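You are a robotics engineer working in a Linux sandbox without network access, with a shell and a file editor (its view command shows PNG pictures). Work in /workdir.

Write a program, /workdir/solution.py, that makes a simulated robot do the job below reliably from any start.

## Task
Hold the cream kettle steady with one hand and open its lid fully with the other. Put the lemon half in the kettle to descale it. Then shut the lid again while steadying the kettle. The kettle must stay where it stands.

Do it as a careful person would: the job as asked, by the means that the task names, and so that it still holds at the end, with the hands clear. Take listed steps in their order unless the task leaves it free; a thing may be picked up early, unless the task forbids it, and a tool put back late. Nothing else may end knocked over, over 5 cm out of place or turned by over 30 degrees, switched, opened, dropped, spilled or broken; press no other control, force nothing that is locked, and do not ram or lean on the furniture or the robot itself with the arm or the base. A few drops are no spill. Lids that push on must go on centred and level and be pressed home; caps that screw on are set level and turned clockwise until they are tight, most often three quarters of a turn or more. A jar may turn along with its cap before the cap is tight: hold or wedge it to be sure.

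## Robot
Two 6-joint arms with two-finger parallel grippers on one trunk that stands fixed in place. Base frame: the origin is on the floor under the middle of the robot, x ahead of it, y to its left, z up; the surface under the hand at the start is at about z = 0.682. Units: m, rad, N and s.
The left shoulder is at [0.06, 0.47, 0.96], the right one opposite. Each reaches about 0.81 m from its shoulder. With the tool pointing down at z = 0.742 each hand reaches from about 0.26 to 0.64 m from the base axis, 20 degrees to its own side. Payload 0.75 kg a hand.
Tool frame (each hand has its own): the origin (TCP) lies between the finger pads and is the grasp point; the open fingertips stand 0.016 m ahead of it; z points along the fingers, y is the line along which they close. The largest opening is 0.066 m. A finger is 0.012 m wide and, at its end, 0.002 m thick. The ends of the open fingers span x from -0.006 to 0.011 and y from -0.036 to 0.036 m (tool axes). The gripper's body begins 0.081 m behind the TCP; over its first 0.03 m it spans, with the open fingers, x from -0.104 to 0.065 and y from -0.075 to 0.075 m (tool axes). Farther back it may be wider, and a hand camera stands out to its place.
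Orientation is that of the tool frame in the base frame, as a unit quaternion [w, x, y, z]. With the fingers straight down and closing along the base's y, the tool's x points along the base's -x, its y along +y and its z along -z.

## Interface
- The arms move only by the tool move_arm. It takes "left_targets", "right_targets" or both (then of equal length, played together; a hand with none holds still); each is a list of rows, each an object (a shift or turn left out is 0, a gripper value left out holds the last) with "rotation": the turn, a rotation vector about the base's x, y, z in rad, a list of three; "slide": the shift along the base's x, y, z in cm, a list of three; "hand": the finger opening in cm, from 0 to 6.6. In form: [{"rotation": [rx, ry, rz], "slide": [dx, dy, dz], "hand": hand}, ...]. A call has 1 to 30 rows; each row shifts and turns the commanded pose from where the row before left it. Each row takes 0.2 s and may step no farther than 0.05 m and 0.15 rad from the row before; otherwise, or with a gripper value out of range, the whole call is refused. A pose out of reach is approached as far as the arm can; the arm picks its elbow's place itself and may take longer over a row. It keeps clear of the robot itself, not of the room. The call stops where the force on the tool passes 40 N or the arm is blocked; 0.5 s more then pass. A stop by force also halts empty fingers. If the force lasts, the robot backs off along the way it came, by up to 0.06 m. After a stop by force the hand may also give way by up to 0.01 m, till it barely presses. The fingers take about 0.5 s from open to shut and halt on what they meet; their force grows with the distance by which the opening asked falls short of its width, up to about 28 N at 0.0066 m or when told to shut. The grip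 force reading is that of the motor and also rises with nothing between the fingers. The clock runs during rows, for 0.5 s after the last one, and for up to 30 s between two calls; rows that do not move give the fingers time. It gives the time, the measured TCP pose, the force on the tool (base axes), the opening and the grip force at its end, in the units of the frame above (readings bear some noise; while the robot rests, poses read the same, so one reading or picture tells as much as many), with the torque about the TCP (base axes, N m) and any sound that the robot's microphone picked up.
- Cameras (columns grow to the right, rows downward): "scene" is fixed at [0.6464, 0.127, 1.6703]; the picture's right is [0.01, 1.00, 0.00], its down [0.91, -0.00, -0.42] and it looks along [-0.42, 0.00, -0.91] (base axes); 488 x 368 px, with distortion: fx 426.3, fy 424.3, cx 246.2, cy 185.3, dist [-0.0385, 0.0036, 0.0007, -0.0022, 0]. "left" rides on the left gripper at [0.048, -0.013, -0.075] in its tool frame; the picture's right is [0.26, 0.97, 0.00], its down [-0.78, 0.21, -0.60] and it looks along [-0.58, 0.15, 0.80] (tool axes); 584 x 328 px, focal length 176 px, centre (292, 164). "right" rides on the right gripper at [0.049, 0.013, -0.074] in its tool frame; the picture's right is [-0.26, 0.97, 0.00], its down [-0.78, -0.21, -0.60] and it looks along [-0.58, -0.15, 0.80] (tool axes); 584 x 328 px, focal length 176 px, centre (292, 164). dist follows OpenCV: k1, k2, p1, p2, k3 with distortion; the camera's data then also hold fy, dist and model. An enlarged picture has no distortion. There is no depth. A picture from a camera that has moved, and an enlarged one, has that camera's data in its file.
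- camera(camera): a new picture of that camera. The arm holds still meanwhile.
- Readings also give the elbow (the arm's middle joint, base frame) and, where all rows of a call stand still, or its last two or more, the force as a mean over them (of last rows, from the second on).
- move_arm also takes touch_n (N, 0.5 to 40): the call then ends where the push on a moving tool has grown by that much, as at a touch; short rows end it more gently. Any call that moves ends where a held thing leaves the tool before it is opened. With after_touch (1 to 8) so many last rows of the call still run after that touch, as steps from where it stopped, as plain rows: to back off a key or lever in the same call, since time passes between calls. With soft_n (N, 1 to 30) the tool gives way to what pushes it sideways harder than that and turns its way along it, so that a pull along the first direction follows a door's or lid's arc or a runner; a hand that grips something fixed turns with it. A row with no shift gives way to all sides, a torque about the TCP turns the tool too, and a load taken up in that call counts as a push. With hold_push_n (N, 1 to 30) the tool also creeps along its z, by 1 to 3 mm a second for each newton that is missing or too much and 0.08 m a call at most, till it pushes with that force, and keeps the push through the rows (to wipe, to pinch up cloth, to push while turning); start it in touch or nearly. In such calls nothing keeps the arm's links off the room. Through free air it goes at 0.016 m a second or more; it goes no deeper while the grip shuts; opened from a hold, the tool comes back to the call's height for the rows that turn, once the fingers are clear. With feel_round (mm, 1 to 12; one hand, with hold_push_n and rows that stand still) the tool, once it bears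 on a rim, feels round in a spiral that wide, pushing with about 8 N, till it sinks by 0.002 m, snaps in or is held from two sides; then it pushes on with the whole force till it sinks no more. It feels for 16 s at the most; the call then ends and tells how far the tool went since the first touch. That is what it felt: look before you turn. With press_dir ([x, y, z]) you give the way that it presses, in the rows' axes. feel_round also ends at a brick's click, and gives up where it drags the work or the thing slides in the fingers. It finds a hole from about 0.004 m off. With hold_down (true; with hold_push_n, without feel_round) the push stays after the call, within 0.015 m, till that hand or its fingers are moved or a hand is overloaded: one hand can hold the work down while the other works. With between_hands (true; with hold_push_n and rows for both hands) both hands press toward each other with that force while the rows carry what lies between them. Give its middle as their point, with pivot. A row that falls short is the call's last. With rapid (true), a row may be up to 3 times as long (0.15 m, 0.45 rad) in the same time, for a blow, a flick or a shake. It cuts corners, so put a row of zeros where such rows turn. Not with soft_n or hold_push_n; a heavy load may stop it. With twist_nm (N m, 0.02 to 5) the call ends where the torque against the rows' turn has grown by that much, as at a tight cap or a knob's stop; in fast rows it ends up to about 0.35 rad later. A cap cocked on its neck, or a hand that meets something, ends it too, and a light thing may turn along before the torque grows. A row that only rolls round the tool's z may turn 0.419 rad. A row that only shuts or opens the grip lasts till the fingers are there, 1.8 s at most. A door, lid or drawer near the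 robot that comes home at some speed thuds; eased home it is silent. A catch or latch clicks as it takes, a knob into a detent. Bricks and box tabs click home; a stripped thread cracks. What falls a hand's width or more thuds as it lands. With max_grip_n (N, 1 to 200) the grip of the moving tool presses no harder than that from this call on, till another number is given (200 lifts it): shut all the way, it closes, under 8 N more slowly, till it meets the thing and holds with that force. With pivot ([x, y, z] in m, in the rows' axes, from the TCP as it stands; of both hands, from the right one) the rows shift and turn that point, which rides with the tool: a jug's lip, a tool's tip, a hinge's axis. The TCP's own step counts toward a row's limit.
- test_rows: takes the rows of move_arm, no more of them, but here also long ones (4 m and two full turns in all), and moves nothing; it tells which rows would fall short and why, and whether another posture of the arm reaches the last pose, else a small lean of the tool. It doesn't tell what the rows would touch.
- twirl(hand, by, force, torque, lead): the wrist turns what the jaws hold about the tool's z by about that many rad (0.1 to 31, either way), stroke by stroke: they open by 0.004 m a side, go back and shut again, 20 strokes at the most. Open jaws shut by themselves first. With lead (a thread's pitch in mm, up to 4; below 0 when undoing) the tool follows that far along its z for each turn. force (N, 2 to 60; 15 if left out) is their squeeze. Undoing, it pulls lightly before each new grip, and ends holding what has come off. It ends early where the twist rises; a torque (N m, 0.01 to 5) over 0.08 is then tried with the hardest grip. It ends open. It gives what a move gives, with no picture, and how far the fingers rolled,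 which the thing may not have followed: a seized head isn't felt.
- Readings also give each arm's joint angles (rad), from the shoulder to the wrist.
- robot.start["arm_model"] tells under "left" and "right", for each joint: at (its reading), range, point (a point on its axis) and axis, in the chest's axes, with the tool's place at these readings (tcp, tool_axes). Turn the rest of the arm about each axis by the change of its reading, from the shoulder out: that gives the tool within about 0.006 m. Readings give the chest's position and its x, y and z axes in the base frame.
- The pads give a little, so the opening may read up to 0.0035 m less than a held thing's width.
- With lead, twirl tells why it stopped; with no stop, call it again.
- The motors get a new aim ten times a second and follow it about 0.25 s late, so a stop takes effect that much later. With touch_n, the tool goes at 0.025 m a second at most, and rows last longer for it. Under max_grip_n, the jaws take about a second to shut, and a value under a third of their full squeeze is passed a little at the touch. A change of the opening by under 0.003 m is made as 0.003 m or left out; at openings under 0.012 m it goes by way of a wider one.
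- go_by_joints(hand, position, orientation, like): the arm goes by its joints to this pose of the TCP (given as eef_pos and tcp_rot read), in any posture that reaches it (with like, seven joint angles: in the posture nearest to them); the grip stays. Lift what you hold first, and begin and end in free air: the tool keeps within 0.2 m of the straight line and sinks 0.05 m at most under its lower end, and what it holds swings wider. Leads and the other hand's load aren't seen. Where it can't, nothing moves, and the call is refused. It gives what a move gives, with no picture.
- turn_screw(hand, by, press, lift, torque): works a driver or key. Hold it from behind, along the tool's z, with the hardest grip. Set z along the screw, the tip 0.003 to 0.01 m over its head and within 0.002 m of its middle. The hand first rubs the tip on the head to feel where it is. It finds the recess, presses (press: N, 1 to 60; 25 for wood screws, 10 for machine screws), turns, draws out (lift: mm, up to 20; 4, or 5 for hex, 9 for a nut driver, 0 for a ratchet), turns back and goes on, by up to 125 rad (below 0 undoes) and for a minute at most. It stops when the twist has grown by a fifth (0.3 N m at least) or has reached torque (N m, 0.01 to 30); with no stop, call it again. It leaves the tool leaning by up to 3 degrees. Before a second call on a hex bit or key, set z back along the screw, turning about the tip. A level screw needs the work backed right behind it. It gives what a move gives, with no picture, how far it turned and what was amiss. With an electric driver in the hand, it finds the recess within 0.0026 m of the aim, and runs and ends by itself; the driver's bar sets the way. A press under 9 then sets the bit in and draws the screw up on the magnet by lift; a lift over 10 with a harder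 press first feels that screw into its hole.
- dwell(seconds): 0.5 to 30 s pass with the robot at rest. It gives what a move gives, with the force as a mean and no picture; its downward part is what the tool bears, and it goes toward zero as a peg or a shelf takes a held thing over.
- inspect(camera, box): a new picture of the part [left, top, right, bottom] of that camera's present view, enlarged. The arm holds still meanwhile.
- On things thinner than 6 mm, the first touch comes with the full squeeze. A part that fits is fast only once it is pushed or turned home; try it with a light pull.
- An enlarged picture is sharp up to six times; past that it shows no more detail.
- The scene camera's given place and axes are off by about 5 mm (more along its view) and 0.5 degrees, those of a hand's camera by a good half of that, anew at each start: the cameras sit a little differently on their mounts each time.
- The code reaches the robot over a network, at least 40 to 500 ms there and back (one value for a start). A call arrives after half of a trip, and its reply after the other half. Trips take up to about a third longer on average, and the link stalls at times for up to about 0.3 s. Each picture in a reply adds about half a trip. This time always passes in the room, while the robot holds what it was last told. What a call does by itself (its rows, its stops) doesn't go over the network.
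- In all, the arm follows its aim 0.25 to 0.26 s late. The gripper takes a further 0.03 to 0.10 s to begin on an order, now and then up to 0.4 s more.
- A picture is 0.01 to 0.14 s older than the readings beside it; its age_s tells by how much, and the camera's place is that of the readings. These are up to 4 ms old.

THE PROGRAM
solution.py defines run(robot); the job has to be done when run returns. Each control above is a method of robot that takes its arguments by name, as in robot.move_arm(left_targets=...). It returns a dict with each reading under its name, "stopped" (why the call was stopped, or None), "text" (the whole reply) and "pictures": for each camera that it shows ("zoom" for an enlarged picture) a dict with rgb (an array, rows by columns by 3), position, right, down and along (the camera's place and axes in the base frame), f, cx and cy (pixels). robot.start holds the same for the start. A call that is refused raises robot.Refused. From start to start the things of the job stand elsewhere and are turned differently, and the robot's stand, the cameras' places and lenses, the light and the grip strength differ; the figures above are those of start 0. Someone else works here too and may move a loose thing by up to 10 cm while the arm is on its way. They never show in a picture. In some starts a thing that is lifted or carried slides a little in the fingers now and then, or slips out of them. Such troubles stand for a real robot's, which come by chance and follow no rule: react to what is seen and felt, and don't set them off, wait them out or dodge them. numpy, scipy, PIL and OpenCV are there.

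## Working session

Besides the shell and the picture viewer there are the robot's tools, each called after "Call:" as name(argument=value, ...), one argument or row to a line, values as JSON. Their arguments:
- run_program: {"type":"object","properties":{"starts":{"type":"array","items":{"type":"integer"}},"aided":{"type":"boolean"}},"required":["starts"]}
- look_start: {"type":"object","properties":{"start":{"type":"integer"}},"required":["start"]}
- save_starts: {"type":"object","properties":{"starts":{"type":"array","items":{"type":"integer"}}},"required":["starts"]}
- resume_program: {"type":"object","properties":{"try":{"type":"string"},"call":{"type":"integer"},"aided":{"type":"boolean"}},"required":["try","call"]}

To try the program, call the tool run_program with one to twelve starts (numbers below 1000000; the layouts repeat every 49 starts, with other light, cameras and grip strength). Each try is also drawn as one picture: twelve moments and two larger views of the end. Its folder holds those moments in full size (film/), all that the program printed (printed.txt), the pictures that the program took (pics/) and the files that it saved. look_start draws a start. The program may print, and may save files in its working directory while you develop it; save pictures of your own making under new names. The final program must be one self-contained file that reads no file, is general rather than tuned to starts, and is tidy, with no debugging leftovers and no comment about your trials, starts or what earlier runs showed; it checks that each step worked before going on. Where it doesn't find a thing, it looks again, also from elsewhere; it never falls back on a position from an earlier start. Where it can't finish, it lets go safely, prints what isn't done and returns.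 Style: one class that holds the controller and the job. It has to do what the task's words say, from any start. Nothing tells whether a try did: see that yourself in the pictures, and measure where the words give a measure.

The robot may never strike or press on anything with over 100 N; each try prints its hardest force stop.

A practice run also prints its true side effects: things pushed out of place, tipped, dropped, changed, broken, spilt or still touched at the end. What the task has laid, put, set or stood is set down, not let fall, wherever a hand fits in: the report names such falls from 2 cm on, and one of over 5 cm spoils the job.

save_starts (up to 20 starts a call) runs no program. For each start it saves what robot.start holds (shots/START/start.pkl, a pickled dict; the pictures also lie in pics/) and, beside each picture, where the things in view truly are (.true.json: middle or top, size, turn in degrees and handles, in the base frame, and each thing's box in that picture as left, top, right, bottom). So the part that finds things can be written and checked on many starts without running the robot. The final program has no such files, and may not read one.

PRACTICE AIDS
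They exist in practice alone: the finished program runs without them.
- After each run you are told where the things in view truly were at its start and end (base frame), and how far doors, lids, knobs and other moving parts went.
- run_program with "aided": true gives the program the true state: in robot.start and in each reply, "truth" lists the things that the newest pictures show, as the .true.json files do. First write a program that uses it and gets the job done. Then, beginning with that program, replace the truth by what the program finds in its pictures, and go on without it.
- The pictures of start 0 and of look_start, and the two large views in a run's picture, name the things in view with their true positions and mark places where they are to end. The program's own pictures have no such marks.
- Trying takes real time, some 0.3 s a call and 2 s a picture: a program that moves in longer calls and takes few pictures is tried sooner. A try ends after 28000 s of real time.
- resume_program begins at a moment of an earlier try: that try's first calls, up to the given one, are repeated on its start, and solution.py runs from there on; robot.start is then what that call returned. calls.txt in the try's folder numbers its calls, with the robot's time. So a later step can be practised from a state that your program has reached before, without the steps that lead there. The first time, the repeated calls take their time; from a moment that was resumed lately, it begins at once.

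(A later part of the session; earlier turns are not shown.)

```bash
cd /workdir && cat src/a_geometry.py
```

```text
"""Steady a kettle, open its lid, put a lemon half in it and shut the lid again.

One hand holds the kettle by its handle or, where that is out of reach, by its spout. The other swings
the lid by its knob or, where it cannot reach behind the open lid, frees the catch by the knob and lifts
the lid from below with one finger. The lemon is turned onto its peel, where it can be gripped firmly,
and is then lowered into the kettle's mouth. Outline models matched to the pictures give the places of
the things and the errors of the arms.

Kettle axes: the origin is on the counter under the middle of the body, x points to the handle,
y runs along the hinge and z is up. Units are m, rad and N.
"""
from types import SimpleNamespace

import cv2
import numpy as np
from scipy.spatial.distance import cdist
from scipy.spatial.transform import Rotation

# ---------------------------------------------------------------- the robot

HANDS = ("left", "right")
OTHER = {"left": "right", "right": "left"}
SIDE = {"left": 1.0, "right": -1.0}
SHOULDER = {hand: np.array([0.06, 0.47 * SIDE[hand], 0.96]) for hand in HANDS}
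UPPER_ARM = np.array([0.06, 0.0, 0.3])
FOREARM, TOOL = 0.3, 0.2
JOINT_LOW = np.array([-3.054, -1.815, 0.035, -3.054, -1.833, -3.054])
JOINT_HIGH = np.array([3.054, 1.222, 3.107, 3.054, 2.199, 3.054])
SAG = np.array([0.0, 0.045, 0.0, 0.0, 0.0, 0.0])  # how far the weight takes a stretched arm past its command
STIFFNESS = np.array([110.0, 145.0, 200.0, 40.0, 40.0, 10.0])  # N m / rad
WIDE = 0.066
FINGERTIP, PAD_MIDDLE = 0.015, 0.0025  # along the tool's z and x
COUNTER = 0.682
CLUTTER_FRONT, CLUTTER_SIDE = 0.63, 0.17  # beyond this x or y the arms keep above the other things
CLUTTER_TOP, CLUTTER_BACK = 0.79, 0.72
BOARD_FRONT, BOARD_TOP = 0.18, 0.833  # the board that carries the arms
X, Y, Z = np.eye(3)

# Balls that fill a finger from its tip back, as x, y beyond the pad, z and radius in tool axes.
FINGER_BALLS = np.array(
    [[0.001, 0.002, 0.011, 0.005]]
    + [[side * x, y, z, radius] for x, y, z, radius in (
        (0.006, 0.004, 0.0, 0.005), (0.010, 0.007, -0.015, 0.007),
        (0.013, 0.011, -0.032, 0.011), (0.016, 0.015, -0.055, 0.017)) for side in (1, -1)])
PALM_BALLS = np.array(
    [[x, y, -0.089, 0.021] for x in (-0.014, 0.014) for y in (-0.06, -0.03, 0.0, 0.03, 0.06)]
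    + [[0.05, y, -0.086, 0.021] for y in (-0.014, 0.014)]
    + [[-0.008, y, -0.12, 0.035] for y in (-0.015, 0.015)]
    + [[x, y, z, 0.017] for x, z in ((-0.091, -0.104), (-0.075, -0.118)) for y in (-0.0105, 0.0105)]
    + [[-0.055, 0.0, -0.115, 0.025], [0.0, 0.0, -0.16, 0.04]])
BALL_RADII = np.r_[np.repeat(FINGER_BALLS[:, 3], 2), PALM_BALLS[:, 3], np.full(9, 0.047)]
BALLS = np.arange(len(BALL_RADII))  # the fingers' come first, in pairs from the tips back

# ---------------------------------------------------------------- the things

BODY_HEIGHTS = np.array([0.0134, 0.05, 0.11, 0.1915])
BODY_RADII = np.array([0.0775, 0.0769, 0.0664, 0.0598])
RIM_RADIUS, RIM_TOP = 0.0576, 0.196
LID_RADIUS, LID_FRONT, LID_BOTTOM, LID_TOP = 0.0584, -0.047, 0.1925, 0.204
HINGE = np.array([0.0615, 0.0, 0.199])
KNOB, KNOB_RADIUS = np.array([-0.0135, 0.0, 0.2225]), 0.0118
SPOUT, SPOUT_RADIUS = np.array([-0.064, 0.0, 0.183]), 0.014
SWITCH, SWITCH_RADIUS = np.array([0.054, -0.0935, 0.022]), 0.025
HANDLE_RADIUS = 0.0108
HANDLE_KNOTS = np.array([[0.055, 0.1758], [0.08, 0.1795], [0.1048, 0.1781], [0.1132, 0.173],
                         [0.1182, 0.1647], [0.122, 0.1412], [0.1251, 0.0896], [0.1211, 0.0575],
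                         [0.1135, 0.0485], [0.1015, 0.0441], [0.07, 0.0394]])
AJAR, OPEN = np.radians(2.9), np.radians(82.0)  # resting on the catch; against the stop
LEMON_RADIUS = 0.026

# The estimated state: the kettle's x, y and yaw, the lid's angle, the lemon (see lemon_frame),
# the joints' reading errors and the cameras' mounts.
KETTLE, LID, LEMON = slice(0, 3), 3, slice(4, 9)
SLACK = {"left": slice(9, 15), "right": slice(15, 21)}
MOUNT = {"left": slice(21, 27), "right": slice(27, 33), "scene": slice(33, 39)}
SLACK_SPREAD = np.radians([1.0, 1.0, 1.0, 3.0, 3.0, 3.0])
STATE_SPREAD = np.r_[np.full(9, 1e-4), SLACK_SPREAD, SLACK_SPREAD,
                     np.tile(np.repeat([0.0025, 0.004], 3), 2), np.repeat([0.006, 0.008], 3)]


# ---------------------------------------------------------------- geometry

def unit(vectors):
    vectors = np.asarray(vectors, float)
    return vectors / np.maximum(np.linalg.norm(vectors, axis=-1, keepdims=True), 1e-12)


def spin(axis, angle):
    """Rotation matrices about the x, y or z axis (0, 1, 2) for an array of angles."""
    angle = np.asarray(angle, float)
    a, b = (axis + 1) % 3, (axis + 2) % 3
    turn = np.zeros(angle.shape + (3, 3))
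    turn[..., axis, axis] = 1.0
    turn[..., a, a] = turn[..., b, b] = np.cos(angle)
    turn[..., b, a] = np.sin(angle)
    turn[..., a, b] = -np.sin(angle)
    return turn


def turned(turn, vectors):
    return (turn @ np.asarray(vectors, float)[..., None])[..., 0]


def turn_between(start, end):
    return Rotation.from_matrix(end @ start.T).as_rotvec()


def resample(curve, count):
    """Evenly spaced points along a polyline."""
    length = np.r_[0.0, np.cumsum(np.linalg.norm(np.diff(curve, axis=0), axis=1))]
    at = np.linspace(0.0, length[-1], count)
    return np.stack([np.interp(at, length, column) for column in curve.T], axis=1)


HANDLE = resample(np.insert(HANDLE_KNOTS, 1, 0.0, axis=1), 46)
HANDLE_TANGENTS = unit(np.gradient(HANDLE, axis=0))


def swung(points, angle):
    """Where points of the shut lid lie when the lid is open by this angle."""
    return HINGE + turned(spin(1, angle), points - HINGE)


def cut_side_up(lemon):
    return lemon[4] > 0.5


def lemon_frame(lemon):
    """The middle of the lemon's cut side and its axes, z toward the dome.

    A lemon is given by x, y, its lean about x and y, and 1 if its cut side is up or else 0.
    """
    x, y, about_x, about_y, up = lemon
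    return np.array([x, y, COUNTER + up * LEMON_RADIUS]), spin(1, about_y) @ spin(0, about_x + up * np.pi)


def tool_turn(azimuth, elevation, flip, across=Z):
    """The tool's axes when it comes from this direction and closes at right angles to `across`."""
    z = -np.stack(np.broadcast_arrays(np.cos(elevation) * np.cos(azimuth),
                                      np.cos(elevation) * np.sin(azimuth), np.sin(elevation)), -1)
    y = unit(np.cross(across, z)) * np.asarray(flip)[..., None]
    return np.stack([np.cross(y, z), y, z], axis=-1)


def grid(*axes):
    return [values.ravel() for values in np.meshgrid(*axes, indexing="ij")]


# ---------------------------------------------------------------- kinematics

def forward(hand, joints):
    """The TCP, the tool's axes, the elbow and the wrist for joint vectors."""
    waist, shoulder, elbow, roll, pitch, twist = np.moveaxis(joints, -1, 0)
    turn = spin(2, waist) @ spin(1, shoulder)
    elbow_at = SHOULDER[hand] + turn @ UPPER_ARM
    turn = turn @ spin(1, elbow)
    wrist_at = elbow_at + FOREARM * turn[..., 2]
    turn = turn @ spin(2, roll) @ spin(1, pitch) @ spin(2, twist)
    return wrist_at + TOOL * turn[..., 2], turn, elbow_at, wrist_at


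def inverse(hand, position, turn, bend):
    """Joint vectors for tool poses, the wrist bent to this side (1 or -1); NaN out of reach."""
    wrist = position - TOOL * turn[..., 2] - SHOULDER[hand]
    upper, crook = np.linalg.norm(UPPER_ARM), np.arctan2(UPPER_ARM[0], UPPER_ARM[2])
    cosine = ((wrist ** 2).sum(-1) - upper ** 2 - FOREARM ** 2) / (2 * upper * FOREARM)
    fold = np.arccos(np.where(np.abs(cosine) <= 1, cosine, np.nan))
    waist = np.arctan2(wrist[..., 1], wrist[..., 0])
    lean = (np.arctan2(np.hypot(wrist[..., 0], wrist[..., 1]), wrist[..., 2])
            - np.arctan2(FOREARM * np.sin(fold), upper + FOREARM * np.cos(fold)))
    rest = np.swapaxes(spin(2, waist) @ spin(1, lean + fold), -1, -2) @ turn
    return np.stack([waist, lean - crook, fold + crook,
                     np.arctan2(bend * rest[..., 1, 2], bend * rest[..., 0, 2]),
                     bend * np.arccos(np.clip(rest[..., 2, 2], -1, 1)),
                     np.arctan2(bend * rest[..., 2, 1], -bend * rest[..., 2, 0])], axis=-1)


def jacobian(hand, joints):
    """How the TCP moves with each joint."""
    moved = forward(hand, joints + 1e-6 * np.eye(6))[0]
    return (moved - forward(hand, joints)[0]).T / 1e-6


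def lag(hand, joints):
    """How far each joint's command leads its reading: a share for the weight, and friction's either way."""
    position, turn, elbow, wrist = forward(hand, joints)
    outward = turned(spin(2, joints[0]), X)
    about_elbow = (0.8 * wrist + 0.9 * (position - 0.1 * turn[:, 2]) - 1.7 * elbow) @ outward
    about_shoulder = about_elbow + 2.7 * (elbow - SHOULDER[hand]) @ outward
    return (np.array([0.0, -0.0028 - 0.0242 * about_shoulder, 0.0015 - 0.0125 * about_elbow, 0.0, -0.0007, 0.0]),
            np.array([0.0035, 0.0098 + 0.0109 * about_shoulder, 0.0088, 0.003, 0.005, 0.003]))


def limit_room(joints):
    return np.minimum(joints - JOINT_LOW, JOINT_HIGH - joints).min(-1)


# ---------------------------------------------------------------- clearances

def arm_balls(hand, joints, gap):
    """Centres of the balls (see BALL_RADII) that fill the gripper and the arm."""
    position, turn, elbow, wrist = forward(hand, joints)
    sides = np.tile([1.0, -1.0], len(FINGER_BALLS))[:, None]
    fingers = np.repeat(FINGER_BALLS[:, :3], 2, axis=0) * (X + Z + sides * Y)
    fingers = fingers + sides * Y * np.broadcast_to(gap, joints.shape[:-1])[..., None, None] / 2
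    palm = np.broadcast_to(PALM_BALLS[:, :3], joints.shape[:-1] + (len(PALM_BALLS), 3))
    gripper = np.concatenate([fingers, palm], -2) @ np.swapaxes(turn, -1, -2) + position[..., None, :]
    links = [wrist + (elbow - wrist) * share for share in np.linspace(0.0, 1.0, 7)]
    links += [elbow + (SHOULDER[hand] - elbow) * share for share in (0.25, 0.5)]
    return np.concatenate([gripper, np.stack(links, -2)], -2)


def nearest(points, centres, radii):
    """The distance from each point to the nearest of these balls."""
    flat = points.reshape(-1, 3)
    parts = np.array_split(flat, len(flat) // 5000 + 1)
    return np.concatenate([(cdist(part, centres) - radii).min(1) for part in parts]).reshape(points.shape[:-1])


def kettle_distance(points, lid):
    """Distance from points in kettle axes to the kettle with its lid at this angle."""
    radius, height = np.hypot(points[..., 0], points[..., 1]), points[..., 2]
    wall = np.hypot(radius - np.interp(height, BODY_HEIGHTS, BODY_RADII),
                    np.maximum(height - RIM_TOP, 0.0))
    shut = swung(points, -np.asarray(lid))
    beside = np.maximum(np.hypot(shut[..., 0], shut[..., 1]) - LID_RADIUS, LID_FRONT - shut[..., 0])
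    beyond = np.maximum(shut[..., 2] - LID_TOP, LID_BOTTOM - shut[..., 2])
    disc = np.hypot(np.maximum(beside, 0.0), np.maximum(beyond, 0.0))
    return np.min([wall, disc, nearest(points, HANDLE[::2], HANDLE_RADIUS), nearest(shut, [KNOB], KNOB_RADIUS),
                   nearest(points, [SPOUT, SWITCH], [SPOUT_RADIUS, SWITCH_RADIUS])], axis=0)


def room_distance(state, points):
    """Distance to the counter, the robot's board and the space left to the other things, which is beyond the lemon."""
    x, y, z = np.moveaxis(points, -1, 0)
    board = np.hypot(np.maximum(x - BOARD_FRONT, 0.0), np.maximum(z - BOARD_TOP, 0.0))
    front = max(CLUTTER_FRONT, state[LEMON][0] + 2 * LEMON_RADIUS)
    outside = np.maximum(np.minimum(CLUTTER_SIDE - y, front - x), 0.0)
    clutter = np.hypot(outside, np.maximum(z - CLUTTER_TOP, 0.0))
    return np.min([z - COUNTER, board, clutter, CLUTTER_BACK - x], axis=0)


def in_kettle_axes(state, points):
    """Points of the base frame in the kettle's axes."""
    x, y, yaw = state[KETTLE]
    return (points - [x, y, COUNTER]) @ spin(2, yaw)


def clearance(balls, state, lid, on_kettle=False, on_counter=False):
    """The room between each of an arm's balls and the kettle or the furniture, but for those meant to touch."""
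    from_kettle = kettle_distance(in_kettle_axes(state, balls), np.asarray(lid)[..., None])
    return np.minimum(from_kettle + on_kettle, room_distance(state, balls) + on_counter) - BALL_RADII


def room_between(balls, others):
    """The room between each of an arm's balls and the other arm's."""
    return nearest(balls, others, BALL_RADII) - BALL_RADII


def shortfall(value, wanted, scale):
    return (np.maximum(wanted - value, 0.0) / scale) ** 2
```

```bash
cd /workdir && cat src/b_planner.py
```

```text
# ---------------------------------------------------------------- grips

STANDOFF = 0.09
HANDLE_GAP, SPOUT_GAP, KNOB_GAP, DROP_GAP, NUDGE_GAP = 0.044, 0.048, 0.048, 0.06, 0.038
UNDER_LIP = np.array([-0.077, 0.0, 0.179])  # where the hand pinches the spout
UNLATCHED = 0.2
SLOT = np.array([-0.0495, 0.0, 0.1985])  # between the rim and the lid's front edge, behind the spout
ABOVE_SLOT, LET_DOWN = np.array([-0.0555, 0.0, 0.2035]), np.radians(7.0)  # where a fingertip leaves the lid
FORK_AXES = np.stack([Y, Z, X], 1)  # level, pointing at the handle, one finger above the other
FORK_LIDS = np.radians([-2.0, 0.0, 12.0, 24.0, 35.0, 46.0, 65.0, 83.0])
FORK_TURNS = [0.0, 0.0, 0.08, 0.25, 0.4, 0.55, 0.85, 1.0]  # shares of the way from the first pose to the last
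FORK_DEPTHS = [0.0, 0.16, 0.2, 0.28, 0.55, 1.0, 1.0, 1.0]
FIRST_LEVER = 0.097  # from the hinge to the fingertip when it has just got under the lid
SHIFT_WAY = np.array([0.0, 0.33, 0.67, 1.0, 1.0, 1.0, 1.0, 1.0, 1.0, 1.0])  # shares of the way and of the roll
SHIFT_ROLL = np.array([0.0, 0.0, 0.0, 0.0, 0.0, 0.25, 0.5, 0.75, 1.0, 1.0])
SHIFT_LIFT = np.r_[np.full(9, 0.012), 0.0]
SHIFT_ROLL_LIFT = np.array([0.0, 0.0, 0.0, 0.0, 0.008, 0.028, 0.03, 0.028, 0.024, LEMON_RADIUS])
ROLLS, ROCKS = 0.03, 0.05  # how far a lemon set on its edge rolls: to its rest, and at the most
HOLD_BONUS = 2.0  # in the planner's costs, for leaving the hand on the handle
LAST_RESORT = 100.0  # the cost of taking a joint to the end of its range


def to_base(state, position, turn):
    """Poses in kettle axes as poses in the base frame."""
    x, y, yaw = state[KETTLE]
    return position @ spin(2, yaw).T + [x, y, COUNTER], spin(2, yaw) @ turn


def backed(position, turn, distance):
    return position - np.asarray(distance)[..., None] * turn[..., 2], turn


def raised(position, turn, height):
    return position + height * Z, turn


def handle_pose(grip):
    turn = tool_turn(grip["azimuth"], grip["elevation"], grip["flip"], HANDLE_TANGENTS[grip["at"]])
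    return backed(HANDLE[grip["at"]], turn @ spin(2, grip["roll"]), grip["shy"])


def spout_pose(grip):
    """The tool beside the spout, one finger above it and one below, its camera facing the kettle."""
    turn = tool_turn(grip["azimuth"], 0.0, 1, X)
    return backed(UNDER_LIP - PAD_MIDDLE * turn[..., 0], turn, 0.008)


def knob_pose(grip, lid):
    """The tool on the knob; it turns with the lid by the share `follow`, the rest slips in the pads."""
    slip = (1 - grip["follow"]) * grip["sweep"] / 2
    normal = turned(spin(1, slip), Z)
    turn = spin(1, grip["follow"] * lid) @ tool_turn(grip["azimuth"], grip["elevation"], grip["flip"], normal)
    return backed(swung(KNOB - 0.002 * Z, lid) - PAD_MIDDLE * turn[..., 0], turn, 0.005)


def fork_pose(grip, lid, gap=WIDE, tip=None):
    """The tool with its lower fingertip under the lid at this angle, or at the point `tip`."""
    share, depth = np.interp(lid, FORK_LIDS, FORK_TURNS), np.interp(lid, FORK_LIDS, FORK_DEPTHS)
    turn = (spin(1, grip["pitch"] + share * (grip["last_pitch"] - grip["pitch"]))
            @ spin(2, grip["skew"] + share * grip["veer"]) @ spin(0, share * grip["roll"]) @ FORK_AXES)
    if tip is None:
        lever = FIRST_LEVER + depth * (grip["lever"] - FIRST_LEVER)
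        tip = swung(np.stack(np.broadcast_arrays(HINGE[0] - lever, 0.0, LID_BOTTOM), -1), lid)
    tip = tip + (0.01 * np.sin(grip["skew"]) * (1 - depth))[..., None] * Y
    lower = turned(turn, FINGERTIP * Z - np.asarray(gap)[..., None] / 2 * Y)
    turn = turn @ spin(2, (1 - grip["flip"]) * np.pi / 2)
    return tip - lower - PAD_MIDDLE * turn[..., 0], turn


def lemon_pose(grip, lemon):
    """The tool round the lemon's rim, which lies on the counter or, with the cut side up, above it."""
    turn = tool_turn(grip["azimuth"], grip["elevation"], grip["flip"])
    middle = lemon_frame(lemon)[0]
    if cut_side_up(lemon):
        position = middle + 0.003 * turn[..., 2]
    else:
        tip = middle + (0.002 + 0.005 * np.cos(grip["elevation"]))[..., None] * Z
        position = tip + 0.009 * turn[..., 2] * (X + Y) - FINGERTIP * turn[..., 2]
    return position - PAD_MIDDLE * turn[..., 0], turn


def shift_poses(grip, lemon):
    """The tool as it moves the lemon low over the counter and, if the grip says so, rolls it onto its edge."""
    position, turn = lemon_pose(grip, lemon)
    start = lemon_frame(lemon)[0]
    held = turned(np.swapaxes(turn, -1, -2), position - start)
    rolling = grip["roll"] != 0
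    centre = np.stack([start[0] + SHIFT_WAY * (grip["x"] - start[0]), start[1] + SHIFT_WAY * (grip["y"] - start[1]),
                       start[2] + SHIFT_LIFT + rolling * SHIFT_ROLL_LIFT], -1)
    turn = (tool_turn(grip["azimuth"], grip["elevation"] - SHIFT_ROLL * grip["dip"], grip["flip"])
            @ spin(2, SHIFT_ROLL * grip["roll"]))
    return centre + turned(turn, held), turn


def nudge_pose(grip, lemon, share):
    """The tool astride the lemon's top, this share of its way sideways over the counter."""
    position, turn = raised(*lemon_pose(grip, lemon), 0.016)
    return position + np.asarray(share * grip["way"] * grip["flip"])[..., None] * turn[..., 1], turn


def drop_pose(grip, lowered=True):
    """The tool with the lemon in the kettle's mouth or, before it is lowered, clear above the rim."""
    turn = tool_turn(grip["azimuth"], grip["elevation"], grip["flip"]) @ spin(2, grip["roll"])
    height = RIM_TOP + (grip["height"] if lowered else 0.042)
    return backed(np.stack(np.broadcast_arrays(-grip["ahead"], 0.0, height), -1), turn, grip["shy"])


# ---------------------------------------------------------------- planning

def candidates(**axes):
    """Every combination of these values, as columns that broadcast along a track."""
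    return {name: values[:, None] for name, values in zip(axes, grid(*axes.values()))}


def only(grips, wanted):
    return {name: column[wanted.ravel()] for name, column in grips.items()}


def around(step):
    return np.radians(np.arange(0.0, 360.0, step))


def joined(*poses):
    """Poses of all candidates, one after the other along the track."""
    shapes = [np.broadcast_shapes(position.shape[:-1], turn.shape[:-2]) for position, turn in poses]
    return (np.concatenate([np.broadcast_to(p, s + (3,)) for (p, _), s in zip(poses, shapes)], 1),
            np.concatenate([np.broadcast_to(t, s + (3, 3)) for (_, t), s in zip(poses, shapes)], 1))


def rank(hand, grips, track, gaps, lids, state, dislike, on_kettle=False, on_counter=False, keep=300):
    """The grips whose track the arm can follow with all but the touching balls clear, best first."""
    stretch = np.linalg.norm(track[0] - TOOL * track[1][..., 2] - SHOULDER[hand], axis=-1).max(1)
    near = np.flatnonzero(stretch < 0.596)
    joints = np.concatenate([inverse(hand, track[0][near], track[1][near], bend) for bend in (1, -1)])
    source = np.tile(near, 2)
    room, bent = limit_room(joints).min(1), np.abs(joints[..., 4]).min(1)
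    smooth = np.abs(np.diff(joints, axis=1)).max((1, 2)) < 1.2
    cost = (dislike[source, 0] + shortfall(-stretch[source], -0.51, 0.03) + shortfall(room, 0.45, 0.25)
            + shortfall(-stretch[source], -0.575, 0.006) + shortfall(room, 0.12, 0.03) + shortfall(bent, 0.55, 0.18)
            + 0.03 * np.abs(joints[:, 0, [3, 5]]).sum(1) + LAST_RESORT * (room < 0.03))
    usable = np.flatnonzero(smooth & (limit_room(joints - SAG).min(1) > 0.03) & (bent > 0.2))
    usable = usable[np.argsort(cost[usable])]
    gaps = np.broadcast_to(gaps, track[0].shape[:2])
    on_kettle = np.broadcast_to(on_kettle, (len(stretch), len(BALLS)))
    plans = []
    while len(usable) and len(plans) < keep:
        batch, usable = usable[:1000], usable[1000:]
        balls = arm_balls(hand, joints[batch], gaps[source[batch]])
        rooms = clearance(balls, state, lids, on_kettle[source[batch], None], on_counter).min((1, 2))
        plans += [SimpleNamespace(hand=hand, cost=cost[k] + shortfall(room, 0.012, 0.007), joints=joints[k],
                                  balls=swept, grip={name: column[source[k], 0] for name, column in grips.items()})
                  for k, room, swept in zip(batch, rooms, balls) if room > 0.001]
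    return sorted(plans, key=lambda plan: plan.cost)[:keep]


def handle_plans(hand, state):
    grips = candidates(at=[6, 8, 10, 13, 16, 19, 22], azimuth=around(7.5),
                       elevation=np.radians([0, 12, 24, 36, 48, 60]), flip=[1, -1],
                       roll=[-0.35, 0.0, 0.35], shy=[-0.003, 0.006])
    grips = only(grips, np.abs((handle_pose(grips)[1][..., 2] * HANDLE_TANGENTS[grips["at"]]).sum(-1)) < 0.8)
    pose = handle_pose(grips)
    slant = np.abs((pose[1][..., 2] * HANDLE_TANGENTS[grips["at"]]).sum(-1))
    lids = np.r_[0.0, 0.0, np.linspace(0.0, OPEN, 6)]
    track = backed(*pose, np.r_[STANDOFF, 0.04, np.zeros(6)])
    dislike = (shortfall(-slant, -0.4, 0.25) + 0.3 * (grips["flip"] < 0) + 3.0 * (grips["roll"] != 0)
               + 2.0 * (grips["shy"] > 0))
    gaps = np.where(lids > 0.0, 0.034, HANDLE_GAP)
    return rank(hand, grips, to_base(state, *joined(track)), gaps, lids, state, dislike, BALLS < 2, keep=600)


def spout_plans(hand, state):
    grips = candidates(azimuth=np.radians([108, 252]))
    track = backed(*spout_pose(grips), np.r_[STANDOFF, 0.04, 0.0, 0.0])
    gaps = [SPOUT_GAP, SPOUT_GAP, SPOUT_GAP - 0.002, 0.02]
    return rank(hand, grips, to_base(state, *joined(track)), gaps, 0.0, state, np.zeros((2, 1)), BALLS < 14)


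def knob_plans(hand, state, sweep):
    """Grips on the knob that take the lid from shut to the angle `sweep`."""
    whole = sweep == OPEN
    grips = candidates(azimuth=around(12), elevation=np.radians([17, 22, 30, 38, 46, 55, 65, 78]),
                       follow=np.linspace(0.0, 1.0, 6 if whole else 1), flip=[1, -1], sweep=[sweep])
    lids = np.linspace(0.0, sweep, 7 if whole else 2)
    swing = knob_pose(grips, lids)
    track = joined(backed(*knob_pose(grips, lids[:1]), STANDOFF), swing,
                   backed(*knob_pose(grips, lids[-1:]), STANDOFF - 0.02))
    normals = turned(spin(1, lids), Z)
    skew = np.abs((swing[1][..., 1] * normals).sum(-1)).max(1, keepdims=True)
    rise = -(swing[1][..., 2] * normals).sum(-1).max(1, keepdims=True)
    dislike = ((skew / 0.25) ** 2 + shortfall(rise, 0.5, 0.2) + 100 * ((skew > 0.45) | (rise < 0.25))
               + ((1 - grips["follow"]) * sweep) ** 2)
    return rank(hand, grips, to_base(state, *track), KNOB_GAP, np.r_[0.0, lids, sweep], state, dislike, BALLS < 6)


def hook_hold(grips, lids):
    """How far the upper finger reaches over the lid's edge, and the angle by which the lid can lag behind it."""
    position, turn = fork_pose(grips, lids, grips["gap"])
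    tip = position + turned(turn, FINGERTIP * Z + (grips["flip"] * grips["gap"] / 2)[..., None] * Y)
    finger = swung(tip[..., None, :] - np.linspace(0.0, 0.06, 13)[:, None] * turn[..., None, :, 2], -lids[:, None])
    overlap = np.minimum(LID_RADIUS - np.hypot(finger[..., 0], finger[..., 1]), finger[..., 0] - LID_FRONT)
    angles = (finger[..., 2] - LID_TOP) / np.maximum(HINGE[0] - finger[..., 0], 0.01)
    return overlap[..., 0], np.where(overlap > 0, angles, 1.0).min(-1)


def fork_plans(hand, state):
    """Ways to get one finger under the lid's front edge, lift it, and later hook it with the other."""
    toward = in_kettle_axes(state, SHOULDER[hand])
    side = -np.sign(toward[1])
    grips = candidates(pitch=np.radians([38, 46, 54]), skew=side * np.radians([-12, 0, 12, 24, 34, 42, 50]),
                       last_pitch=np.radians([15, 30, 42, 54]), veer=side * np.radians([-12, 0, 15]),
                       roll=side * np.radians([0, 30, 60]), lever=[0.042, 0.055], gap=[0.042, 0.05, 0.058, WIDE],
                       flip=[1, -1])
    hooked = FORK_LIDS[-3:]
    overlap, play = hook_hold(grips, hooked)
    overlap, last_play = overlap.min(1, keepdims=True), play[:, :1]
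    wanted = (overlap > 0.009) & (play.min(1, keepdims=True) > 0.04) & (last_play < 0.36)
    slope = np.sin(grips["pitch"]) * np.cos(grips["skew"])  # a finger that comes in too flat rests on the rim
    dislike = ((grips["skew"] / 0.45) ** 2 + ((grips["pitch"] - 0.66) / 0.12) ** 2 + grips["roll"] ** 2
               + (grips["veer"] / 0.6) ** 2 + shortfall(slope, 0.54, 0.04) + shortfall(overlap, 0.02, 0.007)
               + shortfall(-last_play, -0.25, 0.07))
    grips, dislike = only(grips, wanted), dislike[wanted][:, None]
    entry = fork_pose(grips, FORK_LIDS[:1], tip=SLOT)
    last = fork_pose(grips, FORK_LIDS[-1:])
    track = joined(backed(*entry, STANDOFF), entry, fork_pose(grips, FORK_LIDS),
                   fork_pose(grips, hooked[::-2], grips["gap"]), fork_pose(grips, hooked[-1:], grips["gap"]),
                   backed(*last, 0.04), backed(*last, STANDOFF))
    lids = np.clip(np.r_[AJAR, AJAR, FORK_LIDS, hooked[::-2], OPEN, OPEN, OPEN], AJAR, OPEN)
    gaps = np.where(np.isin(np.arange(len(lids)) - len(FORK_LIDS), [2, 3]), grips["gap"], WIDE)
    lower_finger = (BALLS < 18) & (BALLS % 2 == (grips["flip"] > 0))
    return rank(hand, grips, to_base(state, *track), gaps, lids, state, dislike, lower_finger)


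def pick_plans(hand, state, lemon):
    grips = candidates(azimuth=around(10), elevation=np.radians([44, 50, 57, 65, 75, 85]), flip=[1, -1])
    pose = lemon_pose(grips, lemon)
    track = joined(backed(*pose, STANDOFF), backed(*pose, 0.05), pose, raised(*pose, 0.06))
    askew = pose[1][..., 1] @ lemon_frame(lemon)[1][:, 2]
    dislike = shortfall(grips["elevation"], 1.1, 0.3) + 0.5 * (grips["flip"] < 0) + (askew / 0.25) ** 2
    return rank(hand, grips, track, WIDE, OPEN, state, dislike, on_counter=BALLS < 6)


def drop_plans(hand, state):
    grips = candidates(azimuth=around(10), elevation=np.radians([15, 25, 35, 45, 57, 70]), flip=[1, -1],
                       height=[-0.014, 0.0, 0.012, 0.024, 0.034], ahead=[0.008, 0.018], shy=[0.003, 0.012],
                       roll=[-0.5, 0.0, 0.5])
    above = drop_pose(grips, False)
    track = joined(backed(*above, STANDOFF), above, drop_pose(grips))
    dislike = (((grips["height"] + 0.014) / 0.025) ** 2 + 0.5 * (grips["flip"] < 0)
               + 100 * (grips["ahead"] + grips["shy"] - 0.011) + 2 * np.abs(grips["roll"]))
    return rank(hand, grips, to_base(state, *track), DROP_GAP, OPEN, state, dislike, keep=1000)


def cost_beside(plan, other):
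    """A plan's cost while the other arm's balls are there."""
    room = np.inf if other is None else room_between(plan.balls, other).min()
    return plan.cost + shortfall(room, 0.035, 0.015) if room > 0.008 else np.inf


def best_beside(plans, other):
    best, least = None, np.inf
    for plan in plans:
        if plan.cost >= least:
            break
        cost = cost_beside(plan, other)
        if cost < least:
            best, least = plan, cost
    return best, least


def best_carry(picks, drops, other=None):
    """The cost, pick and drop that go best together: the wrist turns little between them and stays bent."""
    if not picks or not drops:
        return np.inf, None, None
    starts, ends = (np.array([plan.joints[0, 3:] for plan in plans]) for plans in (picks, drops))
    costs = np.add.outer(*([cost_beside(plan, other) for plan in plans] for plans in (picks, drops)))
    costs = np.where(np.outer(starts[:, 1], ends[:, 1]) > 0, costs + 0.4 * cdist(starts, ends), np.inf)
    pick, drop = np.unravel_index(costs.argmin(), costs.shape)
    return costs[pick, drop], picks[pick], drops[drop]


def plan_lid(state):
    """Which hand holds the kettle and how the other works the lid; the spout serves where the handle does badly."""
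    best = SimpleNamespace(cost=80.0, hold=None)
    ways = {hand: ([knob_plans(hand, state, OPEN)], [knob_plans(hand, state, UNLATCHED), fork_plans(hand, state)])
            for hand in HANDS}
    for hold_plans in (handle_plans, spout_plans):
        if best.cost < 26.0:
            break
        for hold in hold_plans("left", state) + hold_plans("right", state):
            for way in ways[OTHER[hold.hand]]:
                cost = hold.cost + 4.0 * (len(way) - 1)
                if not all(way) or cost + sum(plans[0].cost for plans in way) >= best.cost:
                    continue
                chosen, costs = zip(*[best_beside(plans, hold.balls[-1]) for plans in way])
                if cost + sum(costs) < best.cost:
                    best = SimpleNamespace(cost=cost + sum(costs), hold=hold, by_spout=hold_plans is spout_plans,
                                           knob=chosen[0], fork=chosen[1] if len(way) > 1 else None)
    return best if best.hold else None


def lemon_room(state, places):
    """The distance from a lemon's middle at these places of the counter to the kettle."""
    points = np.concatenate([places, np.full(places.shape[:-1] + (1,), COUNTER + LEMON_RADIUS)], -1)
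    return kettle_distance(in_kettle_axes(state, points), OPEN)


def shift_plans(hand, state, lemon, corner, places, place_costs, rolling):
    """Ways to leave the lemon, turned over or not, at one of these places and away from the counter's corner."""
    if rolling:
        tilts = dict(elevation=np.radians([44, 48, 53]), dip=np.radians([0, 8, 18]), roll=[np.pi, -np.pi])
    else:
        tilts = dict(elevation=np.radians([30, 35, 45, 57, 70, 82]), dip=[0.0], roll=[0.0])
    grips = candidates(place=np.arange(len(places)), azimuth=around(15), flip=[1, -1], **tilts)
    heading = rolling * np.stack([np.cos(grips["azimuth"]), np.sin(grips["azimuth"])], -1)
    release = places[grips["place"]] - ROLLS * heading
    grips["x"], grips["y"] = np.moveaxis(release, -1, 0)
    way = lemon[:2] + np.linspace(0.3, 1.0, 4)[:, None] * (release - lemon[:2])
    room = lemon_room(state, np.concatenate([way, release + ROCKS * heading], 1)).min(1, keepdims=True)
    margin = (np.minimum(release, release + ROCKS * heading) - corner).min(-1)
    tilt = np.pi - 2 * grips["elevation"] + grips["dip"]
    length = np.linalg.norm(release - lemon[:2], axis=-1)
    dislike = (place_costs[grips["place"]] + 8 * length + shortfall(room, 0.075, 0.025)
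               + shortfall(margin, 0.09, 0.025) + rolling * shortfall(tilt, 1.7, 0.2))
    wanted = (margin > 0.035) & (room > 0.038) & (tilt > 1.45 if rolling else length > 0.03)
    grips, dislike = only(grips, wanted), dislike[wanted][:, None]
    poses = shift_poses(grips, lemon)
    first, last = lemon_pose(grips, lemon), (poses[0][:, -1:], poses[1][:, -1:])
    track = joined(backed(*first, STANDOFF), first, poses, backed(*last, STANDOFF))
    return rank(hand, grips, track, WIDE, OPEN, state, dislike, on_counter=BALLS < 10, keep=30)


def nudge_plans(hand, state, lemon):
    """Ways to push the lemon out of a place that is too tight for the open fingers, to one that is not."""
    grips = candidates(azimuth=around(10), elevation=np.radians([44, 53, 65]), flip=[1, -1],
                       way=[-0.045, -0.03, 0.03, 0.045])
    first, last = nudge_pose(grips, lemon, 0.0), nudge_pose(grips, lemon, 1.0)
    track = joined(backed(*first, STANDOFF), backed(*first, 0.03), first, last, backed(*last, STANDOFF))
    plans = rank(hand, grips, track, NUDGE_GAP, OPEN, state, 0.5 * (grips["flip"] < 0), on_counter=BALLS < 6, keep=60)
    for plan in plans:
        pushed = lemon[:2] + 0.85 * np.subtract(*[nudge_pose(plan.grip, lemon, share)[0][:2] for share in (1.0, 0.0)])
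        picks = pick_plans(hand, state, np.r_[pushed, lemon[2:]])
        plan.cost += picks[0].cost if picks else np.inf
    return plans


def shunning(plans, failed):
    """The plans, best first, after a surcharge on those that begin like one that has failed."""
    for plan in plans:
        plan.cost += 12.0 * sum(plan.hand == other.hand and np.abs(plan.joints[0] - other.joints[0]).max() < 0.4
                                for other in failed)
    return sorted(plans, key=lambda plan: plan.cost)


def lemon_move(kind, cost, pick, drop=None, holding=False):
    """A "drop" into the kettle, a "shift" or a "nudge", with the other hand holding the kettle or parked."""
    return SimpleNamespace(kind=kind, cost=cost - HOLD_BONUS * holding, pick=pick, drop=drop, holding=holding)


def cheapest(moves):
    return min(moves, key=lambda move: move.cost)


def plan_lemon(state, corner, holder, holder_balls, failed):
    """The next move of the lemon: into the kettle, or first to a place where it lies well for that.

    Lying on its cut side, the lemon can be pinched only by the very fingertips, so it is turned over
    before it is lifted high, wherever there is room for that.
    """
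    lemon = state[LEMON]
    drops = {hand: shunning(drop_plans(hand, state), failed) for hand in HANDS}

    def best_way_in(lying):
        picks = {hand: shunning(pick_plans(hand, state, lying), failed) for hand in HANDS}
        ways = [lemon_move("drop", *best_carry(picks[hand], drops[hand])) for hand in HANDS]
        if holder:
            ways.append(lemon_move("drop", *best_carry(picks[OTHER[holder]], drops[OTHER[holder]], holder_balls), True))
        return cheapest(ways)

    pinched = not cut_side_up(lemon)
    moves = [best_way_in(lemon)]
    moves[0].cost += 40.0 * pinched
    if moves[0].cost > 8.0:
        places = np.stack(grid(np.arange(corner[0] + 0.05, 0.53, 0.03), np.arange(corner[1] + 0.05, 0.1, 0.03)), 1)
        places = places[lemon_room(state, places) > 0.048]
        costs = 6.0 + np.array([best_way_in(np.r_[place, 0.0, 0.0, 1.0]).cost for place in places])
        costs = np.minimum(costs, (costs + 12.0 + 60.0 * cdist(places, places)).min(1))
        for rolling, surcharge in [(True, 0.0), (False, 45.0)] if pinched else [(False, 0.0)]:
            if cheapest(moves).cost < surcharge:
                break
            for hand in HANDS:
                plans = shift_plans(hand, state, lemon, corner, places, costs + surcharge, rolling)
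                for plan in shunning(plans, failed):
                    moves.append(lemon_move("shift", plan.cost, plan))
                    if holder == OTHER[hand]:
                        moves.append(lemon_move("shift", cost_beside(plan, holder_balls), plan, holding=True))
    if pinched and cheapest(moves).cost > 60.0:
        moves += [lemon_move("nudge", plan.cost + 50.0, plan)
                  for hand in HANDS for plan in shunning(nudge_plans(hand, state, lemon), failed)]
    return cheapest(moves) if np.isfinite(cheapest(moves).cost) else None
```

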